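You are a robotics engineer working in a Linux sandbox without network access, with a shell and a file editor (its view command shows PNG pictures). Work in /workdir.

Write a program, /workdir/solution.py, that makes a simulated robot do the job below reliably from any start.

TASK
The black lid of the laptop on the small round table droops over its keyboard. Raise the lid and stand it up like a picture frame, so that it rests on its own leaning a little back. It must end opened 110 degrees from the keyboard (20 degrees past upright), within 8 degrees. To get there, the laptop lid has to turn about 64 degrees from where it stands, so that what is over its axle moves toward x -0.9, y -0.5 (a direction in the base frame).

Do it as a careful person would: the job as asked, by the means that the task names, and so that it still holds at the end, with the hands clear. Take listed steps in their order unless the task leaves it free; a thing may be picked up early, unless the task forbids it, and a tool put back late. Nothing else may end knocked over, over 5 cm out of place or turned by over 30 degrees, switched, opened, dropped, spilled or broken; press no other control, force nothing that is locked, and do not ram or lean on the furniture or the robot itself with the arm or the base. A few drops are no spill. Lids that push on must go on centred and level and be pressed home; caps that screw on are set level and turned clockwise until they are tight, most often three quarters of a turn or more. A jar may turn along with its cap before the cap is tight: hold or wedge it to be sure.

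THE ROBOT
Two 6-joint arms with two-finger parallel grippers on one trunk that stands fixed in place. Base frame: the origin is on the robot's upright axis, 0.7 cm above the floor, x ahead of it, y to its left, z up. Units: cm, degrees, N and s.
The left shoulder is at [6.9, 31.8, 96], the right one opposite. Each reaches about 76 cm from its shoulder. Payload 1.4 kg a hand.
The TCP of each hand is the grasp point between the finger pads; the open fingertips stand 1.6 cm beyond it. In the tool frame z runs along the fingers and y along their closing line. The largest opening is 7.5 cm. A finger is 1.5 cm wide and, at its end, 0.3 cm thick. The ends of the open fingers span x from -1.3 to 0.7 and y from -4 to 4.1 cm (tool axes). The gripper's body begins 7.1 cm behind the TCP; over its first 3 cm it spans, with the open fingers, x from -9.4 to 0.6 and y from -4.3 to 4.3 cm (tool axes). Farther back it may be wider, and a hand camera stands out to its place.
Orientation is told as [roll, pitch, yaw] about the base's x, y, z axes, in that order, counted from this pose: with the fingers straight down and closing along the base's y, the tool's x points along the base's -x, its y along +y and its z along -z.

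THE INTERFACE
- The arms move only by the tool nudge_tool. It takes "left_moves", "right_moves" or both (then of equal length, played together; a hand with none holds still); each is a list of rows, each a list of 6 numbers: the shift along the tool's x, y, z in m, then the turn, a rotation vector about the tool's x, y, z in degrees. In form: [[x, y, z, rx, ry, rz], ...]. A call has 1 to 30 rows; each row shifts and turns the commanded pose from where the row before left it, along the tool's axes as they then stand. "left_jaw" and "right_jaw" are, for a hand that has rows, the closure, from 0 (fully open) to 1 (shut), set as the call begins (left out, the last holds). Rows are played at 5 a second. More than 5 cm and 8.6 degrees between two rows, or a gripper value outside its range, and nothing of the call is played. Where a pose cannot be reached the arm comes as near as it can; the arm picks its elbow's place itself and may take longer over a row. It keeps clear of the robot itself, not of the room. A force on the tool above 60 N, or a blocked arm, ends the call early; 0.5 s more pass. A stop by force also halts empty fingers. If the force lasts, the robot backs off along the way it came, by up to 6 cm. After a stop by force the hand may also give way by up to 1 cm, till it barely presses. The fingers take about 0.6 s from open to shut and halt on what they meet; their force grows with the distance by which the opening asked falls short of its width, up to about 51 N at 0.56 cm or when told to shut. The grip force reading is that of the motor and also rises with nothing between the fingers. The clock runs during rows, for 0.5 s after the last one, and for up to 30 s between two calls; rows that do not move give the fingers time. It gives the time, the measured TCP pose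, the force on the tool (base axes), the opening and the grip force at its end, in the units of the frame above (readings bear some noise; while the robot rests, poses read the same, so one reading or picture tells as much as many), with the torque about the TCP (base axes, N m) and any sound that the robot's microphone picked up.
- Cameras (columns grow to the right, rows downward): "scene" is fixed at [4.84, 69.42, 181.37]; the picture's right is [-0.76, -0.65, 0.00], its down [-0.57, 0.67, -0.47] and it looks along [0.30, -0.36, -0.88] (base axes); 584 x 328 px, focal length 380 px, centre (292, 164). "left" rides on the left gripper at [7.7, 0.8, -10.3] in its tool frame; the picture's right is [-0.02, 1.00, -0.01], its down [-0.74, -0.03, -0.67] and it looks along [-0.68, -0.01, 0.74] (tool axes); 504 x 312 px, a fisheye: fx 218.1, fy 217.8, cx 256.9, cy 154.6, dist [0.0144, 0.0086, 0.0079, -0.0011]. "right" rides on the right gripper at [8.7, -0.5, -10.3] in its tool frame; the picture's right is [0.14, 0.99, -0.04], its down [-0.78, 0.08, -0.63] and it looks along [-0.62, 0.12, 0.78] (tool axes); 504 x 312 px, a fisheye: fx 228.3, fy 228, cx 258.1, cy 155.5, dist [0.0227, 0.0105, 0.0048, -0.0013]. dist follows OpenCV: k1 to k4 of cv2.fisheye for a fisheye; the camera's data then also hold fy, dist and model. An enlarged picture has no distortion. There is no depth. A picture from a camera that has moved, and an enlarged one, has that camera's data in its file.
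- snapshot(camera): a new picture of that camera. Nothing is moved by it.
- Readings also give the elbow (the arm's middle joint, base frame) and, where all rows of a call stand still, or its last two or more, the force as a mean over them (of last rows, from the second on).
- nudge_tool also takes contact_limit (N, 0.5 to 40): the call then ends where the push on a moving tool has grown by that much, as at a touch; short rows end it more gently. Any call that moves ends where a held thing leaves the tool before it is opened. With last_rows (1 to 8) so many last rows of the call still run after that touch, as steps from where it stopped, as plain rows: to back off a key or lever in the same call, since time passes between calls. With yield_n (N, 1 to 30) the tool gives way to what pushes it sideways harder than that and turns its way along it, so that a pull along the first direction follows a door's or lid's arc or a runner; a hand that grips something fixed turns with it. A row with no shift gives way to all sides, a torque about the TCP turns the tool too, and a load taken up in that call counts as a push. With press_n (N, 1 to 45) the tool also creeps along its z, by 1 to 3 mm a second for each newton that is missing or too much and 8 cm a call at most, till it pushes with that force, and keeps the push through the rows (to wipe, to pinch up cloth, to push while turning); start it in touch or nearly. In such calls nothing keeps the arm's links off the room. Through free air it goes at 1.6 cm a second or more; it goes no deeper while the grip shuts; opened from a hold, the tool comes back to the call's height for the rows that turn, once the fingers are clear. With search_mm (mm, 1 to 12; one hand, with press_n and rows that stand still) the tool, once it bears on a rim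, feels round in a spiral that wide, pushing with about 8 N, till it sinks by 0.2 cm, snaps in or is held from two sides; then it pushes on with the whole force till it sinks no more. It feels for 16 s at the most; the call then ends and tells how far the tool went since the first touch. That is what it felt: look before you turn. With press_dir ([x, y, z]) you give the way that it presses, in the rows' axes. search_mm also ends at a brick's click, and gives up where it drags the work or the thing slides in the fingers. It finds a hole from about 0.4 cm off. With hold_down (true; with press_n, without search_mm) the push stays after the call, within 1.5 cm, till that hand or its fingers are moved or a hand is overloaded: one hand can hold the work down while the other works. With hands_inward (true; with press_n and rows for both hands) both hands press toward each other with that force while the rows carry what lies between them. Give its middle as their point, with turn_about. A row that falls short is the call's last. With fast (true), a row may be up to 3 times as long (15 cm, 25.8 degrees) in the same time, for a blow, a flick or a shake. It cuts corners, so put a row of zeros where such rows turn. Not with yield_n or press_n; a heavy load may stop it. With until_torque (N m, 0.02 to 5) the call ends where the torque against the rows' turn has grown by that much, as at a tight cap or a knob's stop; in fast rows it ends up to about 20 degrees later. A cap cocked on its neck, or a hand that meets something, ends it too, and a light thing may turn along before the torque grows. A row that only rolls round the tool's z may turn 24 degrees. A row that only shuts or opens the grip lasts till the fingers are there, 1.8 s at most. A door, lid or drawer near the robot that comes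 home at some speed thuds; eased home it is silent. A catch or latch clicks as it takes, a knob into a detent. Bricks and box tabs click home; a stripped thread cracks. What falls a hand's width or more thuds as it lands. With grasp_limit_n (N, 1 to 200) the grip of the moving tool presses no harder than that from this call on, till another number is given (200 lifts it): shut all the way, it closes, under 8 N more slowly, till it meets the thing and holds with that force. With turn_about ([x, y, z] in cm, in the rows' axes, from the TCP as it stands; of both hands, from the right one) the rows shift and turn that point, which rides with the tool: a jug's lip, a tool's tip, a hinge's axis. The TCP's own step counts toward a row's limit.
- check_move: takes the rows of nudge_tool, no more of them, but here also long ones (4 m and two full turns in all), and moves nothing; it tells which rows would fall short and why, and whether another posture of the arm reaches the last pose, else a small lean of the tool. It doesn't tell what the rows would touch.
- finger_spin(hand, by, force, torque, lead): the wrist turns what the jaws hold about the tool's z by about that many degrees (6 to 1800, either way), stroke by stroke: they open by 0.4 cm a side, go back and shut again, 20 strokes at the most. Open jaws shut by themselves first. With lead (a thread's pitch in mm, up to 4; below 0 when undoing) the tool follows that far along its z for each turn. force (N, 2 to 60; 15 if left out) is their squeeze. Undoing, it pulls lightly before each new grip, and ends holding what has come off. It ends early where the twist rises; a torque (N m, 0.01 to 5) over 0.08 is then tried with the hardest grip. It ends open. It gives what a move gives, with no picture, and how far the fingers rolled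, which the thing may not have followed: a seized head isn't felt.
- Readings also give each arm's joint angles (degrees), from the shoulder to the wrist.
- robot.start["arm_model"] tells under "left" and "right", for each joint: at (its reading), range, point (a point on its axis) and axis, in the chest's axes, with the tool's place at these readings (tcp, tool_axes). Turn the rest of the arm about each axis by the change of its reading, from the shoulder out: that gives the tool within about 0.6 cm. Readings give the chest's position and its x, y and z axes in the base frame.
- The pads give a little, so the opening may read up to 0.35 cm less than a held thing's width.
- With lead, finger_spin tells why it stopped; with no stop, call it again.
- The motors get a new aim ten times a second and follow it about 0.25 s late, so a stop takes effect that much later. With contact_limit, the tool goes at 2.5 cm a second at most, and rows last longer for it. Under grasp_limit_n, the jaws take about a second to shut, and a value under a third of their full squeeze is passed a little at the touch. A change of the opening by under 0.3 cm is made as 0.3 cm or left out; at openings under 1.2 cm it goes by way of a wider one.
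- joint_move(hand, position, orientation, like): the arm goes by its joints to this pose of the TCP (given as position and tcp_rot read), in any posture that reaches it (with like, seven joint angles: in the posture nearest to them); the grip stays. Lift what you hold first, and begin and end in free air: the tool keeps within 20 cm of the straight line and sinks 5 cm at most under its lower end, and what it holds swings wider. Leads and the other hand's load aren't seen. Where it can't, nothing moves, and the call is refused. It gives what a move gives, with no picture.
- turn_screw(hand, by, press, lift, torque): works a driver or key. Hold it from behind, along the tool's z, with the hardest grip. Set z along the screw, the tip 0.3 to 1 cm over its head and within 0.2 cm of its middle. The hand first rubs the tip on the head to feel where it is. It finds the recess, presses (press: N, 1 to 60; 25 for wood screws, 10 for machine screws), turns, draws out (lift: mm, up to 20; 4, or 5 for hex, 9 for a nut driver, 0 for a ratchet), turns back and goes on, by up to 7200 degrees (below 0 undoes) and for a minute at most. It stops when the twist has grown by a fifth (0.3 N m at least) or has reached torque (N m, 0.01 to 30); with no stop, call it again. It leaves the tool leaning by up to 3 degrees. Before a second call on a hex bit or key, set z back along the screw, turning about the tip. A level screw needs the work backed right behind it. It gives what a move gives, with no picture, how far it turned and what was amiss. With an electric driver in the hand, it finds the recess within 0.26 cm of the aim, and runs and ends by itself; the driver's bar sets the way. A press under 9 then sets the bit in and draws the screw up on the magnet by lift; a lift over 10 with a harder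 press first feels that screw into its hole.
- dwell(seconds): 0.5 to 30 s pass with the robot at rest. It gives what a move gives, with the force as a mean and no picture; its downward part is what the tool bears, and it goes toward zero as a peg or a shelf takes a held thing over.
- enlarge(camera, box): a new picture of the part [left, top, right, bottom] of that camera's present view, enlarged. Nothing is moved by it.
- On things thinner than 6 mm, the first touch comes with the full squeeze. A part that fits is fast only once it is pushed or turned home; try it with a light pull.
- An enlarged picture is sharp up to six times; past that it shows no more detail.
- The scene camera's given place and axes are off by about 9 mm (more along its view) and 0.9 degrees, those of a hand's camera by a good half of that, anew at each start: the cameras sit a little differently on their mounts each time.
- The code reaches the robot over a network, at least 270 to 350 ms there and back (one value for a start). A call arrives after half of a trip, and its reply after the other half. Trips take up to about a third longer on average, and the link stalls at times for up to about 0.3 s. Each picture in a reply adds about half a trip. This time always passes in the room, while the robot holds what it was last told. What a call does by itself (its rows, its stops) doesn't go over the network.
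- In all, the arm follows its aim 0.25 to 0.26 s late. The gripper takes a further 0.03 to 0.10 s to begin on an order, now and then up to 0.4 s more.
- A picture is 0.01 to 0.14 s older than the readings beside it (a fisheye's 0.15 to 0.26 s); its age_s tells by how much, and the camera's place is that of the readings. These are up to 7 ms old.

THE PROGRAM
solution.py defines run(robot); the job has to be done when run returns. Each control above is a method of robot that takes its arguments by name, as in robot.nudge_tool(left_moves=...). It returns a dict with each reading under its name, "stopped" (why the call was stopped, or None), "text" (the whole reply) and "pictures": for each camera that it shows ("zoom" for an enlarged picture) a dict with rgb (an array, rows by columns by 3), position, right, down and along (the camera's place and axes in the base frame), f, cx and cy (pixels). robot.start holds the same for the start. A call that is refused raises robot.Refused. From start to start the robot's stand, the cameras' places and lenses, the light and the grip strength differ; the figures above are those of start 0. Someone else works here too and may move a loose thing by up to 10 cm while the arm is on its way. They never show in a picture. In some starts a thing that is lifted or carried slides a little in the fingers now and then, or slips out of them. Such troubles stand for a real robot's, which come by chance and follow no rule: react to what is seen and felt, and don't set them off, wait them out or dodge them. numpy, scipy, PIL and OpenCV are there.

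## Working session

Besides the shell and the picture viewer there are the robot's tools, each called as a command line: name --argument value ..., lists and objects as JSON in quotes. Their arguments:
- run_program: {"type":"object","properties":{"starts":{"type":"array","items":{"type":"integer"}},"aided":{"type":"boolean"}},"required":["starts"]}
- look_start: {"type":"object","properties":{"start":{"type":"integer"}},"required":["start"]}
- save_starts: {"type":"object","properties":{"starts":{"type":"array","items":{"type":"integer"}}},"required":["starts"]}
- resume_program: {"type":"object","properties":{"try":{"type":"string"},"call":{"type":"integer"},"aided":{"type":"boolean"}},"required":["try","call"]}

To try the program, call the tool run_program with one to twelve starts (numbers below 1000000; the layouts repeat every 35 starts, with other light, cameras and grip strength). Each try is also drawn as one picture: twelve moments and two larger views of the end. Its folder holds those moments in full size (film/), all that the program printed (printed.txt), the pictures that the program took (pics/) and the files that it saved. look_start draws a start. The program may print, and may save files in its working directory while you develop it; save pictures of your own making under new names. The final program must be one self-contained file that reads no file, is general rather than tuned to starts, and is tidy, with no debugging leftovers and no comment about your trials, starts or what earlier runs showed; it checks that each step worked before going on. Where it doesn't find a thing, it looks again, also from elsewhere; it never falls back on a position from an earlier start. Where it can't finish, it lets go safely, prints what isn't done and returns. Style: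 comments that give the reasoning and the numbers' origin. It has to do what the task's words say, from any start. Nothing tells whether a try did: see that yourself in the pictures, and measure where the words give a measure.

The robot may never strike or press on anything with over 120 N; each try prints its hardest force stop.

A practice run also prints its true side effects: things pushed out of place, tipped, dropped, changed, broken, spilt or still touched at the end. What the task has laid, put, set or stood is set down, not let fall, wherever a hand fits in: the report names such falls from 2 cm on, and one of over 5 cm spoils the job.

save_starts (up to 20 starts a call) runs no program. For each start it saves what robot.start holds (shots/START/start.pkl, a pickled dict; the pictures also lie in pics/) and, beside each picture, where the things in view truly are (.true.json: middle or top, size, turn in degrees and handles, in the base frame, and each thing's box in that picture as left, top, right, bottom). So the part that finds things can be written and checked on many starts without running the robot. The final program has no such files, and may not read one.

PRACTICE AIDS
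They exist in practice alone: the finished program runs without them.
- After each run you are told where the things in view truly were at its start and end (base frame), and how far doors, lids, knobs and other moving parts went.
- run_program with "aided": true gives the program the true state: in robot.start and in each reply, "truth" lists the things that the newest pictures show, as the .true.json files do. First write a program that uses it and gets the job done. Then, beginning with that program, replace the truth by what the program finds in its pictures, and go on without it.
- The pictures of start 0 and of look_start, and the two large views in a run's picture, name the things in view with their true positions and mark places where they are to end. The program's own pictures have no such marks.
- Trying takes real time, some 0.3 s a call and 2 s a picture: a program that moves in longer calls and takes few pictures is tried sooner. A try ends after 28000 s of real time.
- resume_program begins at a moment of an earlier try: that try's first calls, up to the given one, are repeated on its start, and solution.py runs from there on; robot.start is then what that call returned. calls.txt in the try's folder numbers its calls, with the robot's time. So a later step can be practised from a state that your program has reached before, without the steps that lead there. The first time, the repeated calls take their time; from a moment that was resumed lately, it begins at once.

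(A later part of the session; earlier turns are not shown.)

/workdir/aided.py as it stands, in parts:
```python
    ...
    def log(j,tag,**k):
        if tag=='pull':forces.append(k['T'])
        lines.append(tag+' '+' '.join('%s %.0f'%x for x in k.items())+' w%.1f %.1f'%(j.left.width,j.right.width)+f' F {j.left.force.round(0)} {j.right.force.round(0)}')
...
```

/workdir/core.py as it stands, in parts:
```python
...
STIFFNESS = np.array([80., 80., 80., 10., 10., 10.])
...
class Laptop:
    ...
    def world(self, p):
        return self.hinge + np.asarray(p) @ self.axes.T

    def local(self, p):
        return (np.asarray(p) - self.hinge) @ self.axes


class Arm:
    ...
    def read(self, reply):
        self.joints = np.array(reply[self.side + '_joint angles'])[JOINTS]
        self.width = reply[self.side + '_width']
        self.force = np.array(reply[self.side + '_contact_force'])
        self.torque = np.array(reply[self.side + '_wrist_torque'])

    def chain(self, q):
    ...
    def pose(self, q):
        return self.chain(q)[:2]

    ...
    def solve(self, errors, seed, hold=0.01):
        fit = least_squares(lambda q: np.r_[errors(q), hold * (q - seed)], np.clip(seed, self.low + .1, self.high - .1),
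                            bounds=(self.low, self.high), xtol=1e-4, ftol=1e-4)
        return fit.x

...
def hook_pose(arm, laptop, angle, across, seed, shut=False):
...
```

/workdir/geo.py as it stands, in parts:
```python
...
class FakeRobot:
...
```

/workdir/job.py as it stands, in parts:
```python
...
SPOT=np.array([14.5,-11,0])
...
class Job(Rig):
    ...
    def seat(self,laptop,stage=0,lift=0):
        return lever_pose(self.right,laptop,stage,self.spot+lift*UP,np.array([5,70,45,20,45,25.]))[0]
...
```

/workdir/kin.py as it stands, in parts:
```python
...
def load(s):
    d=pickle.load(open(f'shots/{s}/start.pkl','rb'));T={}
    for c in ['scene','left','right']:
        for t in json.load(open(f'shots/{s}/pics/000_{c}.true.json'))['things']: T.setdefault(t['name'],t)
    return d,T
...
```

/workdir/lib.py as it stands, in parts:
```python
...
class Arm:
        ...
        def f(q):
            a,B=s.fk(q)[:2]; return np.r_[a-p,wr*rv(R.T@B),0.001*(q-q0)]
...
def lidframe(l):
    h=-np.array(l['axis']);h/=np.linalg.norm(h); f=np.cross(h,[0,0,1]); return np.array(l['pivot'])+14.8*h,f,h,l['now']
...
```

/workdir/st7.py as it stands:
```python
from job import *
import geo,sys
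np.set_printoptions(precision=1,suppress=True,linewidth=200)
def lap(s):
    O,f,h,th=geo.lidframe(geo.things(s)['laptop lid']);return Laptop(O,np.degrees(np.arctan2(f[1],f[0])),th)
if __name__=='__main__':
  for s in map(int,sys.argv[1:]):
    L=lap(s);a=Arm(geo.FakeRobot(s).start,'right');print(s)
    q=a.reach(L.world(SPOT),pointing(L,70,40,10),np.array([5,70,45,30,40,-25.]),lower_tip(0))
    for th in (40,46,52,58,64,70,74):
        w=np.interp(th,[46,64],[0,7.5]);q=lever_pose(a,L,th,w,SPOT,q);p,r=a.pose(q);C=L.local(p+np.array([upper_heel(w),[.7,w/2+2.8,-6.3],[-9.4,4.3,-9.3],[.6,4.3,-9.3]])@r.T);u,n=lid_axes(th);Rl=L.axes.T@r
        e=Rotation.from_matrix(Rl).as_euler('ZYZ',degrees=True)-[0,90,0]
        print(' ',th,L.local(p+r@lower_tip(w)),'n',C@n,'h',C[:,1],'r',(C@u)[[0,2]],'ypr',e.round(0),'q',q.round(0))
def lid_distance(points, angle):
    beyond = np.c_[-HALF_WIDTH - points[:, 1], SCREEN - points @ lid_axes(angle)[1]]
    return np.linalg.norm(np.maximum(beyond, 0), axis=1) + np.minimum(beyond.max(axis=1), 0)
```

View /workdir/runs/032_start12/film.png

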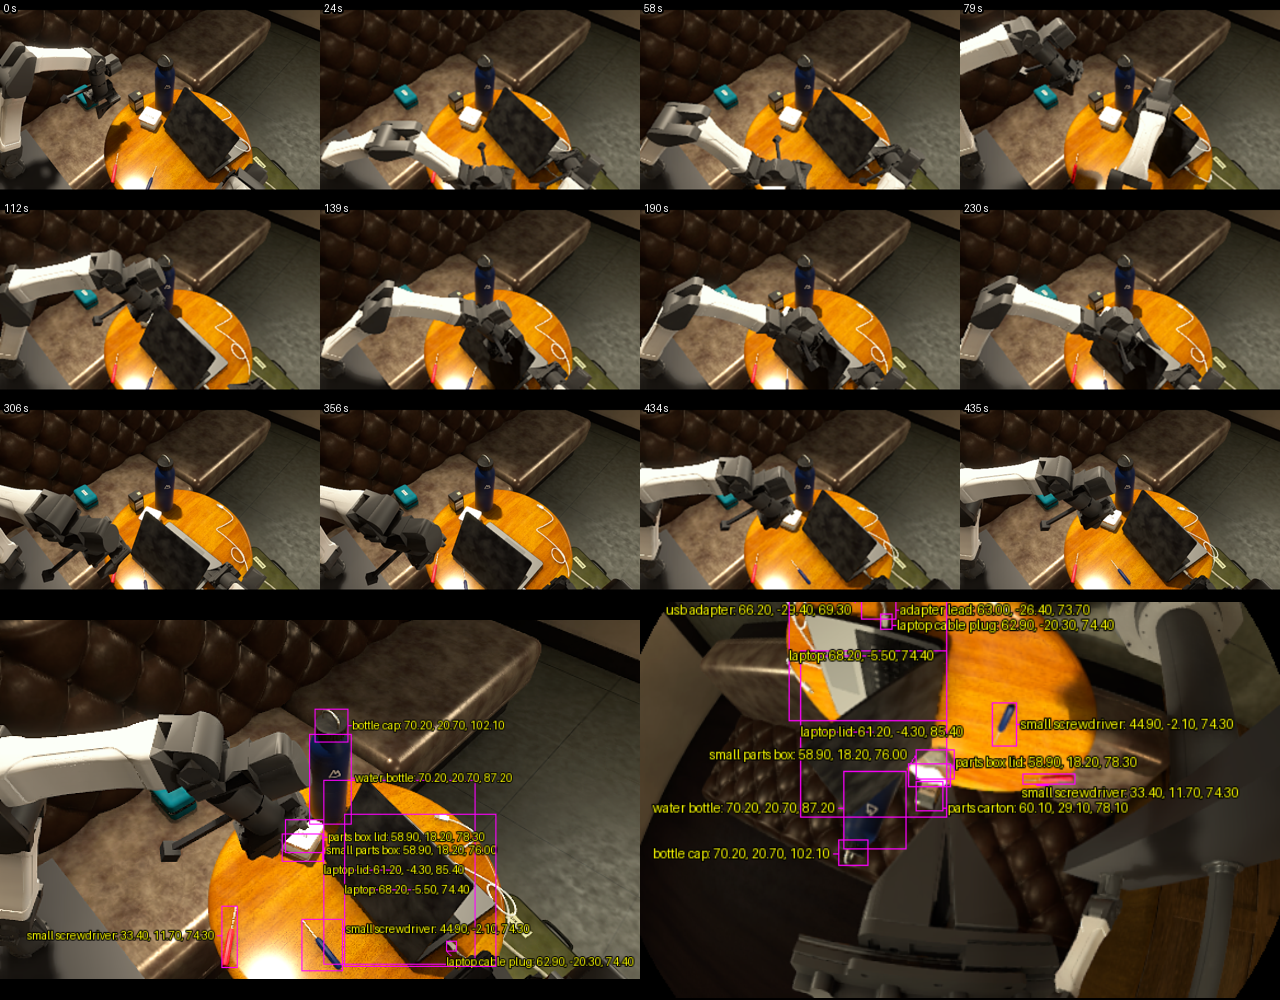

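```bash
cd /workdir && cut -c1-150 runs/032_start12/log.txt | head -80
```

```text
start th 62.1 d(0.0 0.0) yaw 0.0
views th 62.1 d(0.0 0.0) yaw 0.0
near th 62.1 d(0.0 0.0) yaw 0.0
seated z 5 f 143 w0.0 0.0 F [-3.  2. -2.] [-6. -1. 12.]
lever s 380 heave 0 sh 100 lag 4 f 3 h -6 z -2 w0.0 3.2 F [-7.  2.  6.] [ 4.  0. 12.]
lever s 400 heave 1 sh 100 lag -0 f -2 h -0 z -1 w0.0 4.0 F [-7.  2.  8.] [-1.  0. 12.]
lever s 420 heave 1 sh 100 lag 1 f -1 h 1 z -1 w0.0 4.7 F [-6.  3.  8.] [ 2.  1. 12.]
lever s 440 heave 1 sh 100 lag 0 f -0 h 2 z -1 w0.0 5.3 F [-7.  3.  8.] [ 2.  0. 12.]
lever s 460 heave 1 sh 100 lag 1 f 1 h -0 z -1 w0.0 6.1 F [-7.  3.  7.] [ 3.  1. 12.]
lever s 480 heave 1 sh 100 lag 2 f 2 h -0 z -1 w0.0 6.8 F [-7.  3.  8.] [-1.  0. 11.]
lever s 500 heave 2 sh 100 lag 8 f 9 h -7 z -1 w0.0 7.5 F [-6.  3.  8.] [ 5. -0. 11.]
lever s 500 heave 5 sh 100 lag 8 f 10 h -7 z -0 w0.0 7.4 F [-7.  3.  7.] [-0. -1. 12.]
lever s 520 heave 7 sh 100 lag 12 f 11 h -9 z -1 w0.0 7.4 F [-7.  2.  8.] [ 9.  0. 11.]
lever s 520 heave 10 sh 100 lag 9 f 10 h -8 z 1 w0.0 7.4 F [-10.   4.   8.] [ 4. -3. 14.]
lever s 520 heave 13 sh 100 lag 10 f 10 h -7 z -2 w0.0 7.3 F [-11.   3.   8.] [12. -2. 14.]
lever s 520 heave 16 sh 100 lag 9 f 9 h -6 z -1 w0.0 7.3 F [-17.   8.   8.] [10. -5. 16.]
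lever s 520 heave 17 sh 95 lag 10 f 9 h -6 z -2 w0.0 7.3 F [-17.   6.   8.] [ 8. -4. 15.]
lever s 520 heave 19 sh 92 lag 9 f 9 h -7 z -2 w0.0 7.3 F [-18.   6.   7.] [ 7. -5. 15.]
levered  w0.0 0.0 F [ 2. -1. -2.] [-0.  0.  1.]
between th 62.2 d(-0.1 -0.0) yaw 0.6
hook th 62.2 d(-0.1 -0.0) yaw 0.6
drag d 0 s 62 w0.0 7.5 F [ 3. -1.  2.] [12.  4.  6.]
drag d 15 s 57 w0.0 7.5 F [ 4. -2.  4.] [-2. -4.  3.]
drag d 30 s 54 w0.0 7.5 F [ 4. -1.  3.] [-6. -6.  1.]
drag d 44 s 51 w0.0 7.5 F [ 4. -2.  2.] [-6. -6.  2.]
drag d 59 s 50 w0.0 7.5 F [ 4. -1.  3.] [12.  3.  4.]
drag d 74 s 48 w0.0 7.5 F [ 3. -2.  3.] [15.  4.  4.]
drag d 89 s 46 w0.0 7.5 F [ 4. -2.  3.] [11.  2.  3.]
drag d 104 s 44 w0.0 7.5 F [ 3. -2.  3.] [8. 1. 2.]
drag d 119 s 43 w0.0 7.5 F [ 3. -1.  2.] [10.  2.  2.]
off  w0.0 7.5 F [ 4. -1.  3.] [10.  6.  3.]
drew  w0.0 7.5 F [-8.  7. -8.] [ 5. -1.  2.]
between th 62.1 d(-12.6 -1.3) yaw 3.4
near th 62.1 d(-12.6 -1.3) yaw 3.4
seated z 0 f 144 w0.0 0.0 F [-5.  4. -3.] [-4. -2. 11.]
hook th 62.0 d(-12.6 -1.3) yaw 3.4
straddled skew 49 est 63 r 233 w7.5 0.0 F [-3.  3.  5.] [-6. -2. 28.]
pull c 17 j4 40 s 52 T 0 I 4 F 0 Q 0 est 63 r 233 z -3 w7.5 0.0 F [ 9. -6.  4.] [-4. -1. 30.]
pull c 17 j4 39 s 52 T 3 I 6 F 1 Q 0 est 63 r 234 z -3 w7.5 0.0 F [ 6. -2.  3.] [-5. -1. 31.]
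pull c 17 j4 42 s 53 T 8 I 8 F 4 Q 0 est 63 r 235 z -3 w7.5 0.0 F [13. -7.  5.] [-7. -1. 30.]
pull c 17 j4 46 s 53 T 13 I 10 F 6 Q 0 est 64 r 236 z -1 w7.5 0.0 F [ 21. -10.   5.] [-9. -2. 32.]
pull c 17 j4 49 s 53 T 18 I 12 F 8 Q 0 est 64 r 236 z -1 w7.5 0.0 F [19. -6.  6.] [-8. -2. 30.]
pull c 17 j4 51 s 53 T 23 I 14 F 10 Q 0 est 64 r 235 z -1 w7.5 0.0 F [19. -6.  8.] [-8. -1. 29.]
pull c 17 j4 54 s 53 T 28 I 16 F 12 Q 0 est 64 r 233 z -1 w7.5 0.0 F [20. -5.  7.] [-7. -2. 30.]
pull c 17 j4 54 s 53 T 32 I 16 F 15 Q 0 est 65 r 233 z -1 w7.5 0.0 F [20. -4.  7.] [-8. -1. 29.]
pull c 20 j4 53 s 53 T 36 I 16 F 16 Q 0 est 66 r 231 z -1 w7.5 0.0 F [20. -2.  7.] [-9.  0. 30.]
pull c 23 j4 50 s 53 T 40 I 15 F 18 Q 0 est 68 r 229 z -1 w7.5 0.0 F [21. -1.  7.] [-8. -0. 29.]
pull c 26 j4 48 s 53 T 43 I 15 F 19 Q 0 est 69 r 228 z -1 w7.5 0.0 F [21. -0.  8.] [-8.  1. 29.]
pull c 35 j4 45 s 53 T 45 I 16 F 20 Q 0 est 71 r 227 z -1 w7.5 0.0 F [24. -3.  9.] [-7. -0. 30.]
pull c 35 j4 43 s 52 T 45 I 16 F 20 Q 0 est 72 r 227 z -2 w7.5 0.0 F [24. -3.  9.] [-8. -1. 30.]
pull c 35 j4 41 s 52 T 46 I 16 F 20 Q 0 est 72 r 227 z -2 w7.5 0.0 F [22. -1.  8.] [-8. -0. 29.]
pull c 35 j4 39 s 52 T 45 I 16 F 20 Q 0 est 72 r 226 z -2 w7.5 0.0 F [24. -4.  8.] [-8.  0. 29.]
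pull c 35 j4 40 s 52 T 45 I 16 F 20 Q 0 est 73 r 226 z -2 w7.5 0.0 F [22. -2.  8.] [-8.  0. 28.]
pull c 35 j4 38 s 52 T 45 I 16 F 20 Q 0 est 73 r 226 z -2 w7.5 0.0 F [22. -3.  9.] [-8. -1. 29.]
off  w7.5 0.0 F [ 5. -3.  1.] [-9.  1. 29.]
pulled  w7.5 0.0 F [-3.  4. -5.] [ 2.  1. -3.]
between th 63.0 d(-15.9 -1.3) yaw 5.2
hook th 63.0 d(-15.9 -1.3) yaw 5.2
straddled skew 63 est 63 r 239 w7.5 0.0 F [-1.  2.  4.] [ 1. -3. 24.]
pull c 17 j4 17 s 63 T 0 I 5 F 0 Q 0 est 64 r 239 z -4 w7.5 0.0 F [10. -5.  6.] [-2. -1. 27.]
pull c 17 j4 20 s 63 T 4 I 7 F 2 Q 0 est 64 r 239 z -4 w7.5 0.0 F [10. -4.  6.] [-1. -1. 28.]
pull c 17 j4 23 s 63 T 9 I 10 F 4 Q 0 est 64 r 240 z -2 w7.5 0.0 F [11. -4.  6.] [-6.  1. 28.]
pull c 17 j4 26 s 63 T 13 I 12 F 6 Q 0 est 64 r 240 z -1 w7.5 0.0 F [17. -6.  8.] [-6. -1. 29.]
pull c 17 j4 29 s 63 T 18 I 15 F 8 Q 0 est 64 r 238 z 0 w7.5 0.0 F [18. -6.  8.] [-7. -2. 28.]
pull c 20 j4 30 s 63 T 23 I 15 F 11 Q 0 est 64 r 238 z 0 w7.5 0.0 F [17. -3. 10.] [-7. -1. 28.]
pull c 23 j4 31 s 63 T 29 I 16 F 13 Q 0 est 65 r 239 z 0 w7.5 0.0 F [21. -4.  9.] [-7. -0. 29.]
pull c 29 j4 29 s 63 T 33 I 15 F 15 Q 0 est 65 r 237 z -0 w7.5 0.0 F [19. -2.  7.] [-8. -1. 28.]
pull c 29 j4 30 s 63 T 37 I 16 F 17 Q 0 est 66 r 236 z -1 w7.5 0.0 F [20. -1.  8.] [-8.  0. 28.]
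pull c 32 j4 28 s 62 T 41 I 15 F 18 Q 0 est 67 r 236 z -2 w7.5 0.0 F [19.  0.  7.] [-8.  0. 28.]
pull c 35 j4 28 s 62 T 44 I 16 F 20 Q 0 est 68 r 235 z -2 w7.5 0.0 F [19.  1.  8.] [-8.  0. 28.]
pull c 35 j4 27 s 62 T 46 I 16 F 20 Q 0 est 69 r 235 z -2 w7.5 0.0 F [23. -1.  9.] [-7.  0. 28.]
pull c 35 j4 26 s 61 T 46 I 17 F 21 Q 0 est 69 r 235 z -2 w7.5 0.0 F [23. -2.  9.] [-8.  1. 28.]
pull c 35 j4 26 s 61 T 47 I 17 F 21 Q 0 est 69 r 235 z -2 w7.5 0.0 F [24. -2.  9.] [-7.  0. 28.]
pull c 35 j4 25 s 61 T 47 I 17 F 21 Q 0 est 69 r 236 z -2 w7.5 0.0 F [25. -3.  9.] [-8.  0. 29.]
off  w7.5 0.0 F [ 4. -5.  1.] [-9.  0. 29.]
pulled  w7.5 0.0 F [-0.  4. -5.] [ 5.  0. -3.]
between th 63.9 d(-17.1 -2.1) yaw 8.0
hook th 63.9 d(-17.1 -2.1) yaw 8.0
straddled skew 70 est 64 r 239 w7.5 0.0 F [ 6. -1.  7.] [-6. -1. 28.]
pull c 17 j4 4 s 70 T 0 I 6 F 0 Q 0 est 65 r 239 z -3 w7.5 0.0 F [ 8. -4.  7.] [-6. -1. 30.]
```

```bash
cd /workdir && cat geo.py && python -c "
from st7 import *
st=geo.FakeRobot(12).start
a=Arm(st,'right');print(a.low,a.high,np.array(st['arm_model']['right']['range']));print(a.at);print(a.points);print(a.axes);print(a.tcp)
for s in (12,34,10,17,5):
    L=lap(s);j=Job(geo.FakeRobot(s));j.spot=SPOT
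    for stage in (0,3,6):
        q=j.seat(L,stage);p,r=j.right.pose(q);print(s,stage,q,Rotation.from_matrix(L.axes.T@r).as_euler('ZYZ',degrees=True)-[0,90,0],L.local(p))
"
```

```text
from lib import *
import json
UP=np.array([0,0,1.])
class FakeRobot:
    def __init__(s,n): s.start=pickle.load(open(f'/workdir/shots/{n}/start.pkl','rb'))
def things(n):
    T={}
    for c in ['scene','left','right']:
        for t in json.load(open(f'/workdir/shots/{n}/pics/000_{c}.true.json'))['things']: T.setdefault(t['name'],t)
    return T
def hand_balls(w):
    g=w/2;B=[]
    for s in (1,-1):
        for z,xs,t0,t1 in [(1.6,(.7,-.6),0,.25),(0,(.7,-2),0,.55),(-2,(.7,-3.8),.1,1.1),(-4,(.7,-6),.3,2.),(-6.3,(.7,-4,-9.4),.4,2.8)]:
            for x in xs:
                for t in (t0,t1): B.append((x,s*(g+t),z,0,s if z>-5 else 0))
    for x in (.6,-4.4,-9.4):
        for y in (-4.3,0,4.3):
            for z in (-7.1,-9.3): B.append((x,y,z,0,0))
    B+=[(-4.5,0,-12,3,0),(-4.5,0,-16,3.2,0),(-8.3,0,-11,1.8,0),(9,0,-11.8,1.9,0),(2,0,-12.2,.6,0),(5.5,0,-12.2,.6,0)]
    return np.array(B)
def arm_balls(a,q,HB):
    p,R,P,X=a.fk(q)
    pts=[HB[:,:3]@R.T+p];rad=[HB[:,3]]
    w5=p+R@[-4.5,0,-16.5]; e=P[4]-w5; e/=np.linalg.norm(e)
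    ex=[w5+4.5*e,P[3],(P[3]+w5)/2+3*e]+[P[2]+(P[3]-P[2])*k for k in (0,.25,.5,.75)]
    return p,R,np.vstack(pts+[ex]),np.r_[HB[:,3],3.8,3.8,3.5,4.5,3.8,3.6,3.5],np.r_[HB[:,4],[0]*7]
def sbox(L,c,hs):
    d=np.abs(L-c)-hs; return np.linalg.norm(np.maximum(d,0),axis=1)+np.minimum(d.max(1),0)
def scyl(L,cx,cy,r,z0,z1):
    d=np.c_[np.hypot(L[:,0]-cx,L[:,1]-cy)-r,np.abs(L[:,2]-(z0+z1)/2)-(z1-z0)/2]; return np.linalg.norm(np.maximum(d,0),axis=1)+np.minimum(d.max(1),0)
def slid(L,th):
    t=np.radians(th);c,s=np.cos(t),np.sin(t)
    return sbox(np.c_[L[:,0]*c+L[:,2]*s,L[:,1],-L[:,0]*s+L[:,2]*c],[11.1,0,.48],[11.2,14.8,.35])
def sbase(L): return sbox(L,[11.5,0,-.75],[11.4,14.8,.75])
def edge(th,h,r=22.25,n=0.15):
    t=np.radians(th);return np.array([r*np.cos(t)-n*np.sin(t),h,r*np.sin(t)+n*np.cos(t)])
[-140.  -80.   24.  -80.   10. -110.] [165. 110. 167.  70. 170. 115.] [[-148.  173.]
 [ -88.  118.]
 [   0.    0.]
 [   2.  175.]
 [ -88.   88.]
 [   2.  178.]
 [-118.  118.]]
[-0.1 26.5 92.9 60.9 90.4 -0.3]
[[  6.  -30.   91.9]
 [  8.  -30.   96. ]
 [ 19.8 -30.  119.6]
 [ 44.1 -30.1 112.8]
 [ 48.  -30.1 105.4]
 [ 44.  -30.1 101.9]]
[[ 0.  0.  1.]
 [ 0.  1.  0.]
 [ 0.  1.  0.]
 [ 0.  1.  0.]
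 [-1.  0.  0.]
 [-0. -0. -1.]]
[ 39.5 -30.2  88.8]
12 0 [-1.3 92.6 24.  10.8 43.3 37.2] [61.6 24.6 66.3] [ 14.3 -12.4   1.1]
12 3 [  5.1  84.9  24.   29.2  58.7 -17.2] [57.2 39.5 13. ] [ 13.9 -11.6   1.6]
12 6 [  5.8  83.7  24.   41.   48.9 -45.5] [74.8 40.1  1.8] [ 10.4 -10.6   1.7]
34 0 [ 3.3 93.5 24.   6.6 47.5 41.5] [60.4 24.4 66.1] [ 14.3 -12.4   1.1]
34 3 [ 10.   85.8  24.   24.9  64.5 -10.1] [53.1 39.4 13. ] [ 13.8 -11.6   1.6]
34 6 [ 10.8  84.7  24.   34.9  53.2 -37.3] [71.5 40.1  1.8] [ 10.4 -10.4   1.7]
10 0 [ 4.6 92.4 24.   9.1 45.4 39.5] [60.8 24.5 66.1] [ 14.3 -12.4   1.1]
10 3 [ 11.1  84.8  24.   27.3  61.9 -13.1] [54.5 39.5 13. ] [ 13.8 -11.6   1.6]
10 6 [ 11.9  83.6  24.   38.   51.3 -40.7] [72.5 40.1  1.8] [ 10.4 -10.5   1.7]
17 0 [-6.3 74.6 55.  12.3 33.9 21.4] [74. 26. 68.] [ 14.7 -12.3   1.1]
17 3 [ -0.7  72.8  42.8  41.8  43.8 -46.8] [81.9 39.7 13.2] [ 14.3 -11.7   1.6]
17 6 [  1.2  63.1  60.2  39.5  44.4 -64.7] [87.9 42.   2. ] [ 10.5 -11.5   1.7]
5 0 [ 7.2 90.7 24.  20.2 38.3 29.9] [73.1 25.9 67.9] [ 14.7 -12.3   1.1]
5 3 [ 13.1  83.5  24.   37.6  51.1 -28.8] [72.8 39.7 13.1] [ 14.2 -11.7   1.6]
5 6 [ 14.4  81.2  25.6  50.7  46.4 -57. ] [87.6 42.   2. ] [ 10.5 -11.5   1.7]
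```

```bash
cd /workdir && cat > st18.py <<'E'
from st7 import *
st=geo.FakeRobot(12).start
a=Arm(st,'left')
for s in (12,34,8,6):
  L0=lap(s);print(s,L0.hinge,L0.yaw)
  for th in (46,60):
    for dyaw in (0,-12):
      for across in (-8,2):
        row=[]
        for d in (0,4,8,12,15):
            L=Laptop(L0.world([-d,0,0]),L0.yaw+dyaw,th)
            row.append('/'.join('%2.0f'%hook_pose(a,L,th,across,np.array([-30,65,30,50,88,j7]))[1] for j7 in (100.,-50.)))
        print('  th',th,'dyaw',dyaw,'h',across,'  '.join(row))
E
python st18.py; python -c "
from st7 import *
st=geo.FakeRobot(12).start
a=Arm(st,'left');print(np.array(st['arm_model']['left']['range']));print(a.at);print(a.points);print(a.axes);print(a.tcp)"
```

```text
12 [58.5 -2.9 75.1] -9.743641287037162
  th 46 dyaw 0 h -8 120/-39  96/-29  81/-17  71/-11  63/-19
  th 46 dyaw 0 h 2 99/-32  85/-15  74/-11  66/-24  60/-30
  th 46 dyaw -12 h -8 120/-39  96/-27  84/-14  74/-14  68/68
  th 46 dyaw -12 h 2 105/-40  90/-17  79/-5  71/-23  66/-15
  th 60 dyaw 0 h -8 82/-36  71/-23  61/-25  52/-35  46/-40
  th 60 dyaw 0 h 2 73/-23  63/-17  55/-34  49/-43  46/-47
  th 60 dyaw -12 h -8 82/-33  71/-21  62/-1  55/-13  50/180
  th 60 dyaw -12 h 2 77/-25  67/-25  59/-36  53/-29  50/-34
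34 [58.7  1.6 74.6] -9.18054195762615
  th 46 dyaw 0 h -8 104/-39  87/-20  75/-10  66/-18  60/-26
  th 46 dyaw 0 h 2 92/-22  80/-10  70/-16  64/-29  59/-33
  th 46 dyaw -12 h -8 102/-39  88/-17  77/-6  69/-17  64/-28
  th 46 dyaw -12 h 2 96/-26  84/-10  74/-14  68/-28  63/-33
  th 60 dyaw 0 h -8 75/-28  65/-21  55/-32  49/-41  45/-45
  th 60 dyaw 0 h 2 68/-18  59/-29  52/-41  47/-46  44/-49
  th 60 dyaw -12 h -8 74/-25  65/-21  57/-35  51/-15  48/-20
  th 60 dyaw -12 h 2 72/-19  63/-27  56/-41  51/-46  47/-49
8 [56.4 -9.2 76.2] -16.260204708311964
  th 46 dyaw 0 h -8 122/-37  107/-37  89/-20  76/-11  69/-13
  th 46 dyaw 0 h 2 111/-38  92/-21  80/-9  71/-17  65/-26
  th 46 dyaw -12 h -8 123/123  105/105  90/90  79/79  72/72
  th 46 dyaw -12 h 2 122/122  97/98  85/-10  75/-13  70/70
  th 60 dyaw 0 h -8 93/-48  77/-28  66/-20  56/-30  51/-36
  th 60 dyaw 0 h 2 79/-29  69/-17  59/-26  53/-40  49/-44
  th 60 dyaw -12 h -8 90/90  77/77  68/68  59/59  54/54
  th 60 dyaw -12 h 2 84/84  73/73  64/64  57/57  53/53
6 [53.4  1.1 75.6] -5.142764557884242
  th 46 dyaw 0 h -8 85/-18  73/-12  63/-19  55/-27  50/-31
  th 46 dyaw 0 h 2 76/-10  67/-18  60/-29  56/-50  52/-37
  th 46 dyaw -12 h -8 87/-16  76/-9  68/-18  61/-28  57/-32
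  th 46 dyaw -12 h 2 82/-8  73/-19  66/-28  61/-33  57/-36
  th 60 dyaw 0 h -8 63/-23  53/-33  45/-40  38/-45  55/-47
  th 60 dyaw 0 h 2 56/-32  50/-42  46/-46  42/-50  39/-52
  th 60 dyaw -12 h -8 64/-21  56/-31  51/-41  46/-45  43/-48
  th 60 dyaw -12 h 2 61/-20  55/-41  50/-45  46/-49  43/-51
[[-148.  173.]
 [ -88.  118.]
 [   0.    0.]
 [   2.  175.]
 [ -88.   88.]
 [   2.  178.]
 [-118.  118.]]
[-0.4 26.7 93.4 59.8 90.1 -0.3]
[[  6.   30.   91.9]
 [  8.   30.   96. ]
 [ 19.9  30.1 119.6]
 [ 44.1  30.2 112.5]
 [ 48.   30.3 105.1]
 [ 44.1  30.3 101.6]]
[[ 0.  0. -1.]
 [-0.  1.  0.]
 [-0.  1.  0.]
 [-0.  1.  0.]
 [ 1.  0.  0.]
 [-0. -0.  1.]]
[39.7 30.3 88.5]
```

```bash
cd /workdir && grep -v "^lever \|^drag" runs/032_start16/log.txt | cut -c1-110 | sed -n 4,60p; grep -v "^lever " runs/032_start34/log.txt | cut -c1-110 | sed -n 4,22p
```

```text
seated z -0 f 139 w0.0 0.0 F [ 0. -0.  0.] [-4. -2. 12.]
levered  w0.0 0.0 F [-6.  4. -6.] [-6. -1.  3.]
between th 61.4 d(-0.0 0.3) yaw 0.0
hook th 61.4 d(-0.0 0.3) yaw 0.0
off  w7.5 0.0 F [ 4. -1.  1.] [-2. -1. -2.]
drew  w7.5 0.0 F [ 6. -4.  4.] [-1. -0. -2.]
between th 61.2 d(-10.5 -2.0) yaw 7.5
near th 61.2 d(-10.5 -2.0) yaw 7.5
seated z -4 f 140 w7.5 0.0 F [ 4. -3.  3.] [-1. -1. 11.]
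hook th 61.1 d(-10.5 -2.0) yaw 7.5
straddled skew 64 est 61 r 226 w7.5 0.0 F [ 9. -4.  9.] [-4. -1. 28.]
pull c 17 j4 26 s 65 T 0 I 5 F 0 Q 0 est 62 r 226 z -1 w7.5 0.0 F [13. -6.  8.] [-1. -1. 31.]
pull c 17 j4 27 s 64 T 4 I 7 F 2 Q 0 est 62 r 228 z -2 w7.5 0.0 F [16. -7.  9.] [-5. -1. 32.]
pull c 17 j4 31 s 64 T 9 I 11 F 4 Q 0 est 63 r 227 z -2 w7.5 0.0 F [18. -7. 11.] [-7. -1. 31.]
pull c 17 j4 33 s 64 T 13 I 12 F 6 Q 0 est 63 r 227 z -1 w7.5 0.0 F [18. -4. 11.] [-7. -1. 31.]
pull c 17 j4 35 s 64 T 17 I 14 F 8 Q 0 est 64 r 226 z -0 w7.5 0.0 F [20. -5. 11.] [-9.  0. 31.]
pull c 17 j4 37 s 64 T 22 I 16 F 10 Q 0 est 64 r 225 z -1 w7.5 0.0 F [21. -3. 12.] [-9. -1. 31.]
pull c 20 j4 38 s 64 T 26 I 17 F 12 Q 0 est 64 r 226 z 0 w7.5 0.0 F [20. -2. 12.] [-10.  -0.  32.]
pull c 23 j4 38 s 63 T 31 I 17 F 14 Q 0 est 65 r 227 z -1 w7.5 0.0 F [21. -1. 12.] [-10.  -1.  32.]
pull c 29 j4 36 s 63 T 35 I 16 F 16 Q 0 est 65 r 227 z -1 w7.5 0.0 F [24. -1. 10.] [-9. -1. 31.]
pull c 32 j4 36 s 63 T 40 I 16 F 18 Q 0 est 65 r 227 z -1 w7.5 0.0 F [21.  1.  8.] [-10.  -1.  32.]
pull c 35 j4 36 s 63 T 45 I 16 F 20 Q 0 est 66 r 227 z -1 w7.5 0.0 F [24. -1.  8.] [-10.  -1.  31.]
pull c 35 j4 36 s 63 T 48 I 17 F 21 Q 0 est 66 r 228 z -1 w7.5 0.0 F [24. -1.  8.] [-9. -1. 33.]
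pull c 35 j4 35 s 63 T 49 I 18 F 22 Q 0 est 66 r 226 z -1 w7.5 0.0 F [24. -1.  8.] [-9. -1. 30.]
pull c 35 j4 34 s 63 T 48 I 17 F 21 Q 0 est 67 r 226 z -1 w7.5 0.0 F [22.  2.  8.] [-10.   0.  31.]
pull c 35 j4 34 s 63 T 48 I 17 F 22 Q 0 est 67 r 227 z -1 w7.5 0.0 F [23.  0.  7.] [-9. -1. 31.]
off  w7.5 0.0 F [ 4. -4.  0.] [-10.  -2.  31.]
pulled  w7.5 0.0 F [ 1. -1. -1.] [ 3. -1. -2.]
between th 64.5 d(-11.0 -2.0) yaw 9.2
hook th 64.5 d(-11.0 -2.0) yaw 9.2
straddled skew 67 est 64 r 229 w7.5 0.0 F [ 9. -5.  6.] [-4. -2. 28.]
pull c 17 j4 15 s 67 T 0 I 6 F 0 Q 0 est 65 r 230 z -1 w7.5 0.0 F [12. -6.  7.] [ 2. -3. 30.]
pull c 17 j4 19 s 67 T 5 I 9 F 2 Q 0 est 65 r 230 z -1 w7.5 0.0 F [13. -6.  8.] [-6. -2. 31.]
pull c 17 j4 22 s 67 T 9 I 11 F 4 Q 0 est 65 r 229 z -1 w7.5 0.0 F [17. -6.  9.] [-5. -2. 30.]
pull c 17 j4 25 s 67 T 14 I 13 F 6 Q 0 est 65 r 229 z -0 w7.5 0.0 F [17. -3.  9.] [-5. -2. 32.]
pull c 17 j4 28 s 67 T 19 I 16 F 8 Q 0 est 66 r 229 z 1 w7.5 0.0 F [18. -3. 10.] [-9. -2. 32.]
pull c 23 j4 27 s 66 T 24 I 16 F 11 Q 0 est 66 r 229 z 1 w7.5 0.0 F [20. -3. 10.] [-9. -2. 32.]
pull c 26 j4 28 s 66 T 29 I 16 F 13 Q 0 est 66 r 230 z 1 w7.5 0.0 F [20. -1.  8.] [-9. -2. 32.]
pull c 32 j4 27 s 66 T 34 I 15 F 15 Q 0 est 66 r 229 z 1 w7.5 0.0 F [24. -4.  7.] [-10.  -1.  32.]
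pull c 35 j4 26 s 66 T 39 I 15 F 17 Q 0 est 66 r 229 z 1 w7.5 0.0 F [24. -0.  6.] [-8. -1. 31.]
pull c 35 j4 27 s 66 T 43 I 16 F 19 Q 0 est 67 r 230 z 1 w7.5 0.0 F [23. -0.  6.] [-9. -2. 32.]
pull c 35 j4 27 s 66 T 45 I 17 F 20 Q 0 est 67 r 228 z 1 w7.5 0.0 F [23.  0.  8.] [-9. -2. 32.]
pull c 35 j4 26 s 66 T 46 I 17 F 21 Q 0 est 68 r 229 z 1 w7.5 0.0 F [24. -0.  8.] [-8. -2. 32.]
pull c 35 j4 25 s 65 T 47 I 17 F 21 Q 0 est 69 r 229 z 1 w7.5 0.0 F [23.  1.  6.] [-8. -2. 32.]
pull c 35 j4 24 s 65 T 46 I 16 F 21 Q 0 est 69 r 229 z 1 w7.5 0.0 F [22.  1.  7.] [-8. -2. 32.]
pull c 35 j4 24 s 65 T 46 I 17 F 21 Q 0 est 69 r 229 z 1 w7.5 0.0 F [24.  1.  7.] [-10.  -2.  32.]
pull c 35 j4 24 s 65 T 46 I 17 F 21 Q 0 est 69 r 229 z 1 w7.5 0.0 F [24. -0.  8.] [-9. -1. 32.]
off  w7.5 0.0 F [ 8. -5. -0.] [-9. -2. 32.]
pulled  w7.5 0.0 F [ 1. -1. -2.] [ 4. -1. -3.]
between th 67.0 d(-11.3 -2.5) yaw 12.6
hook th 67.0 d(-11.3 -2.5) yaw 12.6
straddled skew 72 est 68 r 228 w7.5 0.0 F [ 6. -5.  5.] [ 0. -3. 28.]
pull c 17 j4 4 s 71 T 0 I 6 F 0 Q 0 est 68 r 228 z 2 w7.5 0.0 F [13. -9.  4.] [ 0. -4. 30.]
pull c 17 j4 7 s 71 T 4 I 9 F 2 Q 0 est 68 r 228 z 2 w7.5 0.0 F [14. -7.  6.] [ 1. -4. 31.]
pull c 17 j4 10 s 71 T 8 I 11 F 4 Q 0 est 69 r 227 z 2 w7.5 0.0 F [16. -7.  7.] [-3. -3. 32.]
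pull c 17 j4 13 s 71 T 13 I 14 F 6 Q 0 est 69 r 228 z 1 w7.5 0.0 F [18. -5.  9.] [-3. -4. 31.]
pull c 20 j4 15 s 70 T 17 I 16 F 8 Q 0 est 69 r 228 z 3 w7.5 0.0 F [23. -8. 11.] [-2. -3. 31.]
seated z 2 f 143 w0.0 0.0 F [ 0.  1. -2.] [-4. -0. 10.]
levered  w0.0 0.0 F [ 1. -2. -2.] [ 4.  1. -1.]
between th 55.8 d(-0.1 -0.0) yaw 0.0
hook th 55.8 d(-0.1 -0.0) yaw 0.0
drag d 0 s 76 w7.5 0.0 F [ 7. -3.  5.] [ 3. -1.  2.]
drag d 15 s 72 w7.5 0.0 F [-2.  2.  1.] [ 3. -0.  0.]
drag d 30 s 69 w7.5 0.0 F [ 9. -2.  3.] [ 3. -1.  1.]
drag d 45 s 65 w7.5 0.0 F [-3.  3.  2.] [ 4. -1.  1.]
drag d 60 s 62 w7.5 0.0 F [12. -4.  5.] [ 3. -0. -0.]
drag d 74 s 59 w7.5 0.0 F [14. -4.  6.] [ 3. -0.  1.]
drag d 89 s 57 w7.5 0.0 F [-1.  2.  5.] [ 4. -1.  0.]
drag d 104 s 55 w7.5 0.0 F [-1.  4.  5.] [ 2. -1.  0.]
drag d 119 s 53 w7.5 0.0 F [6. 1. 6.] [ 4. -0.  0.]
off  w7.5 0.0 F [ 7. -4.  2.] [ 4. -1.  0.]
drew  w7.5 0.0 F [ 5. -4.  3.] [ 3. -1.  1.]
between th 46.0 d(0.0 0.0) yaw 0.0
near th 46.0 d(0.0 0.0) yaw 0.0
seated z 2 f 142 w7.5 0.0 F [ 5. -2.  2.] [-7. -1. 14.]
hook th 45.9 d(0.0 0.0) yaw 0.0
```

View /workdir/runs/032_start34/film.png

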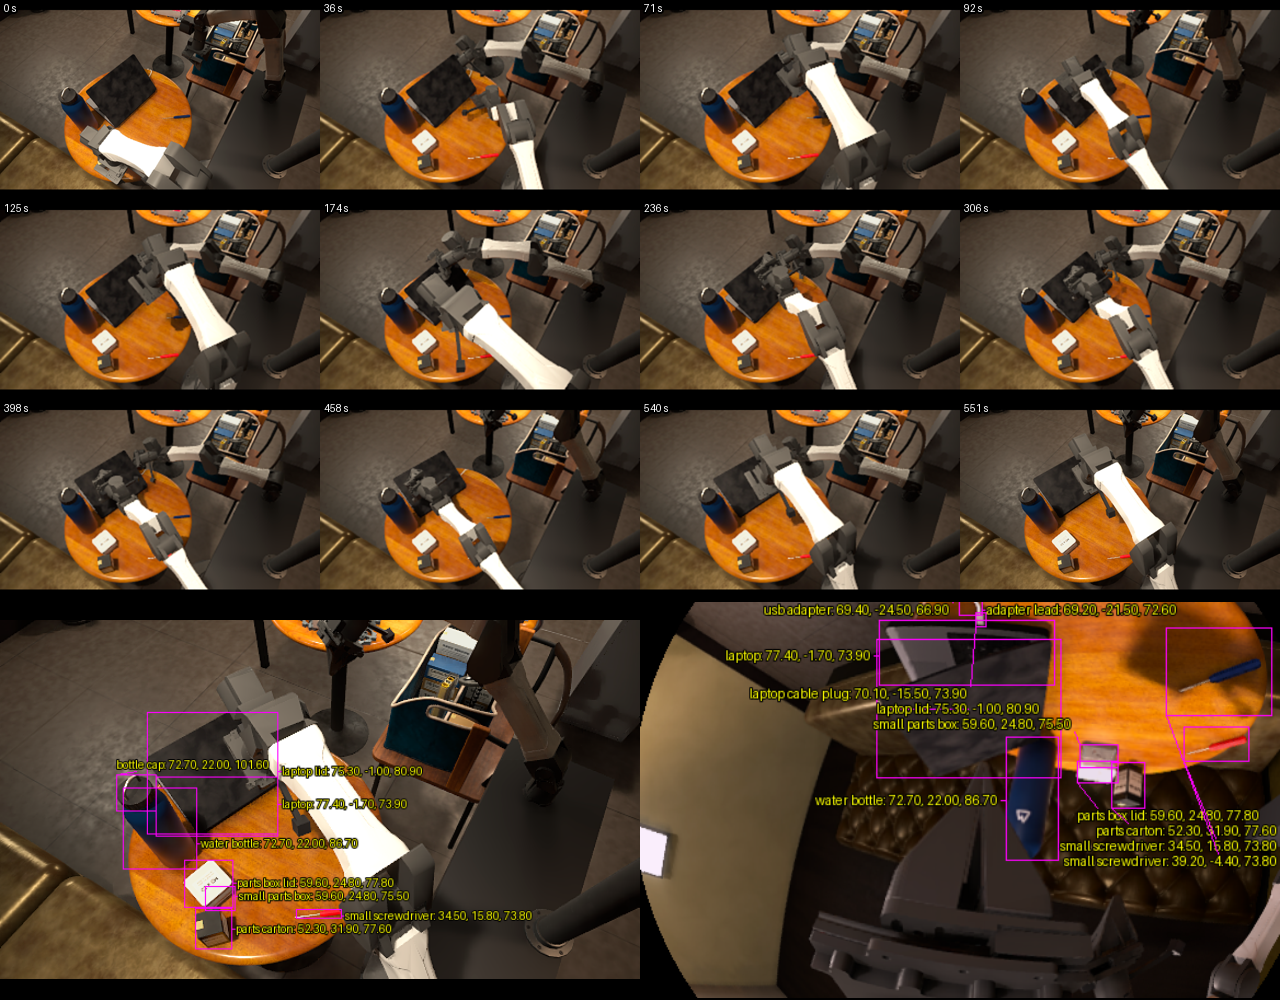

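```bash
cd /workdir && cat an1.py an2.py; grep "^lever " runs/032_start34/log.txt | cut -c1-110 | head -40
```

```text
import pickle,sys,numpy as np
from core import *
np.set_printoptions(precision=0,suppress=True,linewidth=200)
def show(run,side,last):
    start,moves=pickle.load(open(f'runs/{run}/moves.pkl','rb'));a=Arm(start,side);print(run,side)
    for m in (moves[-last:] if isinstance(last,int) else moves[last[0]:last[1]]):
        if side not in m['goals']:continue
        r=m['calls'][-1][1];q=np.array(r[side+'_joint angles'])[JOINTS];g=m['goals'][side];p,R=a.pose(q);pg,Rg=a.pose(g)
        print(' rows',len(m['calls'][-1][0][side+'_moves']),'q',q,'dq',g-q,'lead %.1f rot %.0f'%(np.linalg.norm(pg-p),np.linalg.norm(degrees_of(R.T@Rg))),'F',np.array(r[side+'_contact_force']),'t',r['time'],(r['stopped'] or '')[:20], [l[:150] for l in r['text'].split('\n') if not l.startswith(('left','right','chest','time','stopped'))])
if __name__=='__main__':
    show('028_start10','left',4);show('028_start12','right',5);show('028_start34','left',(56,68))
from an1 import *
from st7 import lap
np.set_printoptions(precision=1)
run=sys.argv[1];start,moves=pickle.load(open(f'runs/{run}/moves.pkl','rb'));a=Arm(start,'right');lines=open(f'runs/{run}/log.txt').read().split('\n')
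from lib import lidframe
D=pickle.load(open(f'runs/{run}/data.pkl','rb'));O,f,h,th=lidframe(D[1]['lid']);L=Laptop(O,np.degrees(np.arctan2(f[1],f[0])),th)
for m in moves:
    l=lines[m['line']]
    if not l.startswith('lever s') or 'right' not in m['goals'] or int(l.split()[2])<300:continue
    r=m['calls'][-1][1];a.read(r);g=m['goals']['right'];p,R,Pt,X=a.chain(a.joints)
    Jm=np.r_[np.cross(X,(L.hinge-Pt)/100).T,X.T];W=np.linalg.solve(Jm.T,STIFFNESS*np.radians(g-a.joints))
    M=-(np.cross((p-L.hinge)/100,a.force)+a.torque)
    a.aim=g;p,R=a.pose(a.bent());heel=L.local(p+R@[-9.4,max(4.3,a.width/2+2.8),-7])
    print(l[6:21],'F',W[:3]@L.axes,'M %.1f|read %.1f'%(-(W[3:]@L.axes)[1],-(M@L.axes)[1]),'tip',L.local(p+R@lower_tip(a.width)),'heel',heel,'ang %.0f'%np.degrees(np.arctan2(heel[2],heel[0])),'ypr',(Rotation.from_matrix(L.axes.T@R).as_euler('ZYZ',degrees=True)-[0,90,0]).round(0))
lever s 220 heave 0 sh 100 lag -1 f -4 h -0 z 2 w0.0 0.0 F [-6.  2.  6.] [ 2.  0. 11.]
lever s 240 heave 0 sh 100 lag -1 f -4 h -0 z 1 w0.0 0.0 F [-6.  2.  7.] [-2. -1. 13.]
lever s 260 heave 0 sh 100 lag -1 f -3 h -0 z 2 w0.0 0.0 F [-7.  2.  7.] [ 4.  1. 10.]
lever s 280 heave 0 sh 100 lag -0 f 0 h -2 z 2 w0.0 0.0 F [-7.  2.  7.] [ 1. -1. 12.]
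lever s 300 heave 0 sh 100 lag 3 f 6 h -6 z 3 w0.0 0.0 F [-7.  2.  7.] [ 5.  1. 11.]
lever s 320 heave 1 sh 100 lag 6 f 11 h -10 z 3 w0.0 0.8 F [-6.  4.  8.] [ 4. -1. 11.]
lever s 340 heave 3 sh 100 lag 9 f 16 h -12 z 3 w0.0 1.6 F [-7.  3.  8.] [ 6. -0. 10.]
lever s 340 heave 5 sh 100 lag 9 f 17 h -13 z 4 w0.0 1.6 F [-7.  3.  8.] [ 5. -2. 10.]
lever s 340 heave 8 sh 100 lag 8 f 17 h -11 z 5 w0.0 1.5 F [-8.  2.  9.] [ 4. -4. 10.]
lever s 360 heave 10 sh 100 lag 11 f 20 h -13 z 5 w0.0 2.3 F [-11.   4.   9.] [ 5. -4. 11.]
lever s 360 heave 13 sh 100 lag 9 f 18 h -11 z 5 w0.0 2.3 F [-11.   3.   8.] [ 8. -7. 10.]
lever s 360 heave 16 sh 100 lag 4 f 10 h -5 z 7 w0.0 2.3 F [-14.   3.   7.] [13. -7. 10.]
lever s 380 heave 18 sh 100 lag 2 f 2 h -2 z 6 w0.0 3.2 F [-15.   2.   7.] [12. -8. 13.]
lever s 400 heave 18 sh 100 lag -5 f -10 h 5 z 10 w0.0 3.9 F [-16.   3.   6.] [ 11. -10.  15.]
lever s 420 heave 16 sh 100 lag -7 f -11 h 6 z 12 w0.0 4.6 F [-15.   5.   8.] [ 7. -8. 16.]
lever s 440 heave 14 sh 100 lag -5 f -9 h 5 z 12 w0.0 5.3 F [-14.   3.   6.] [13. -7. 14.]
lever s 460 heave 13 sh 100 lag 2 f -1 h -1 z 10 w0.0 5.9 F [-12.   5.   7.] [ 8. -6. 15.]
lever s 480 heave 13 sh 100 lag 8 f 6 h -7 z 11 w0.0 6.6 F [-12.   2.   8.] [14. -6. 15.]
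lever s 480 heave 15 sh 95 lag 8 f 7 h -7 z 12 w0.0 6.6 F [-16.   6.   8.] [ 6. -9. 16.]
lever s 500 heave 15 sh 88 lag 10 f 11 h -10 z 14 w0.0 7.3 F [-14.   3.   7.] [14. -8. 15.]
```

```bash
cd /workdir && cat > an3.py <<'E'
from an1 import *
from lib import lidframe
np.set_printoptions(precision=1)
run,side,l0,l1=sys.argv[1],sys.argv[2],int(sys.argv[3]),int(sys.argv[4])
start,moves=pickle.load(open(f'runs/{run}/moves.pkl','rb'));a=Arm(start,side);lines=open(f'runs/{run}/log.txt').read().split('\n')
D=pickle.load(open(f'runs/{run}/data.pkl','rb'));O,f,h,th=lidframe(D[1]['lid']);L=Laptop(O,np.degrees(np.arctan2(f[1],f[0])),th)
for m in moves:
    if side not in m['goals'] or not l0<=m['line']<=l1:continue
    r=m['calls'][-1][1];a.read(r);g=m['goals'][side];p,R,Pt,X=a.chain(a.joints)
    Jm=np.r_[np.cross(X,(L.hinge-Pt)/100).T,X.T];W=np.linalg.solve(Jm.T,STIFFNESS*np.radians(g-a.joints))
    print(lines[m['line']][:12],'F',(W[:3]@L.axes).round(0),'M %.1f'%-(W[3:]@L.axes)[1],'read',(-a.force@L.axes).round(0),'far',L.local(p+R@[0,-a.width/2,1.6]),'near',L.local(p+R@[0,a.width/2,1.6]),'q',a.joints.round(0))
E
python an3.py 032_start34 left 26 37
```

```text
hook th 55.8 F [-0.  0.  2.] M -0.5 read [-4.  1. -1.] far [-15.    2.6  29. ] near [-15.    2.6  29. ] q [34. 24. 62. 67. 99. 15.]
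hook th 55.8 F [ 40. -10.  17.] M -19.3 read [-7.  2. -2.] far [ 9.2  0.4 27.5] near [ 3.7  0.4 22.5] q [ 23.  54.  34.  50.  93. 100.]
drag d 0 s 7 F [ 97. -24.  30.] M -37.9 read [-7.  3.  0.] far [12.5 -0.1 20.9] near [ 7.  -0.2 15.8] q [ 23.  67.  26.  45.  93. 100.]
drag d 0 s 7 F [138. -34.  31.] M -49.5 read [13. -4. -2.] far [14.  -0.4 20. ] near [ 8.8 -0.5 14.6] q [ 23.  69.  26.  39.  93. 101.]
drag d 0 s 7 F [ 53. -14.   9.] M -19.9 read [-7.  2. -5.] far [13.  -0.7 17.7] near [ 7.4 -0.7 12.8] q [ 23.  70.  25.  43.  92. 100.]
drag d 15 s  F [-48.  11. -14.] M 15.5 read [ 2. -1. -1.] far [12.5 -0.8 17.8] near [ 6.8 -0.7 12.9] q [ 23.  71.  23.  46.  92. 101.]
drag d 30 s  F [17. -6.  3.] M -8.4 read [-9.  0. -3.] far [12.  -0.8 18.1] near [ 6.2 -0.8 13.4] q [ 23.  70.  24.  47.  92. 102.]
drag d 45 s  F [ 37. -12.   9.] M -16.4 read [ 3. -2. -2.] far [11.3 -0.8 18.4] near [ 5.4 -0.9 13.9] q [ 23.  69.  24.  49.  91. 102.]
drag d 60 s  F [ 59. -17.  16.] M -25.2 read [-12.   2.  -5.] far [10.6 -0.9 18.7] near [ 4.6 -1.1 14.3] q [ 23.  66.  29.  48.  90. 103.]
drag d 74 s  F [-18.   2.  -8.] M 4.5 read [-14.   2.  -6.] far [ 9.7 -0.9 19. ] near [ 3.5 -1.2 14.8] q [ 23.  63.  33.  49.  89. 104.]
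drag d 89 s  F [-5. -2. -5.] M -0.2 read [ 1. -2. -5.] far [ 8.3 -1.  19.6] near [ 2.  -1.3 15.6] q [ 24.  59.  38.  49.  88. 105.]
drag d 104 s F [ 2. -5. -3.] M -3.4 read [ 1. -4. -5.] far [ 7.1 -1.  19.9] near [ 0.7 -1.4 16. ] q [ 24.  55.  44.  48.  88. 105.]
drag d 119 s F [-11.  -2.  -8.] M 2.4 read [-5. -2. -6.] far [ 5.9 -1.  20.3] near [-0.5 -1.4 16.5] q [ 24.  52.  48.  48.  87. 106.]
off  w7.5 0. F [ 6. -2.  4.] M -3.0 read [-9.  2. -1.] far [ 6.8 -0.5 20.8] near [ 0.5 -1.  16.8] q [ 24.  52.  48.  46.  88. 106.]
off  w7.5 0. F [ 71. -17.  28.] M -32.3 read [ 9. -2.  2.] far [ 7.6 -0.7 23.8] near [ 1.3 -1.2 19.7] q [ 23.  57.  32.  56.  87. 106.]
off  w7.5 0. F [ 77. -18.  49.] M -43.3 read [-7.  2. -2.] far [ 4.1  0.7 29.7] near [-2.3  0.2 25.8] q [ 23.  51.  29.  67.  87. 106.]
drew  w7.5 0 F [ 1. -2.  3.] M -1.4 read [-5.  3. -3.] far [-15.6  -1.   29.1] near [-14.8   6.4  29. ] q [33. 24. 62. 67. 98. 16.]
```

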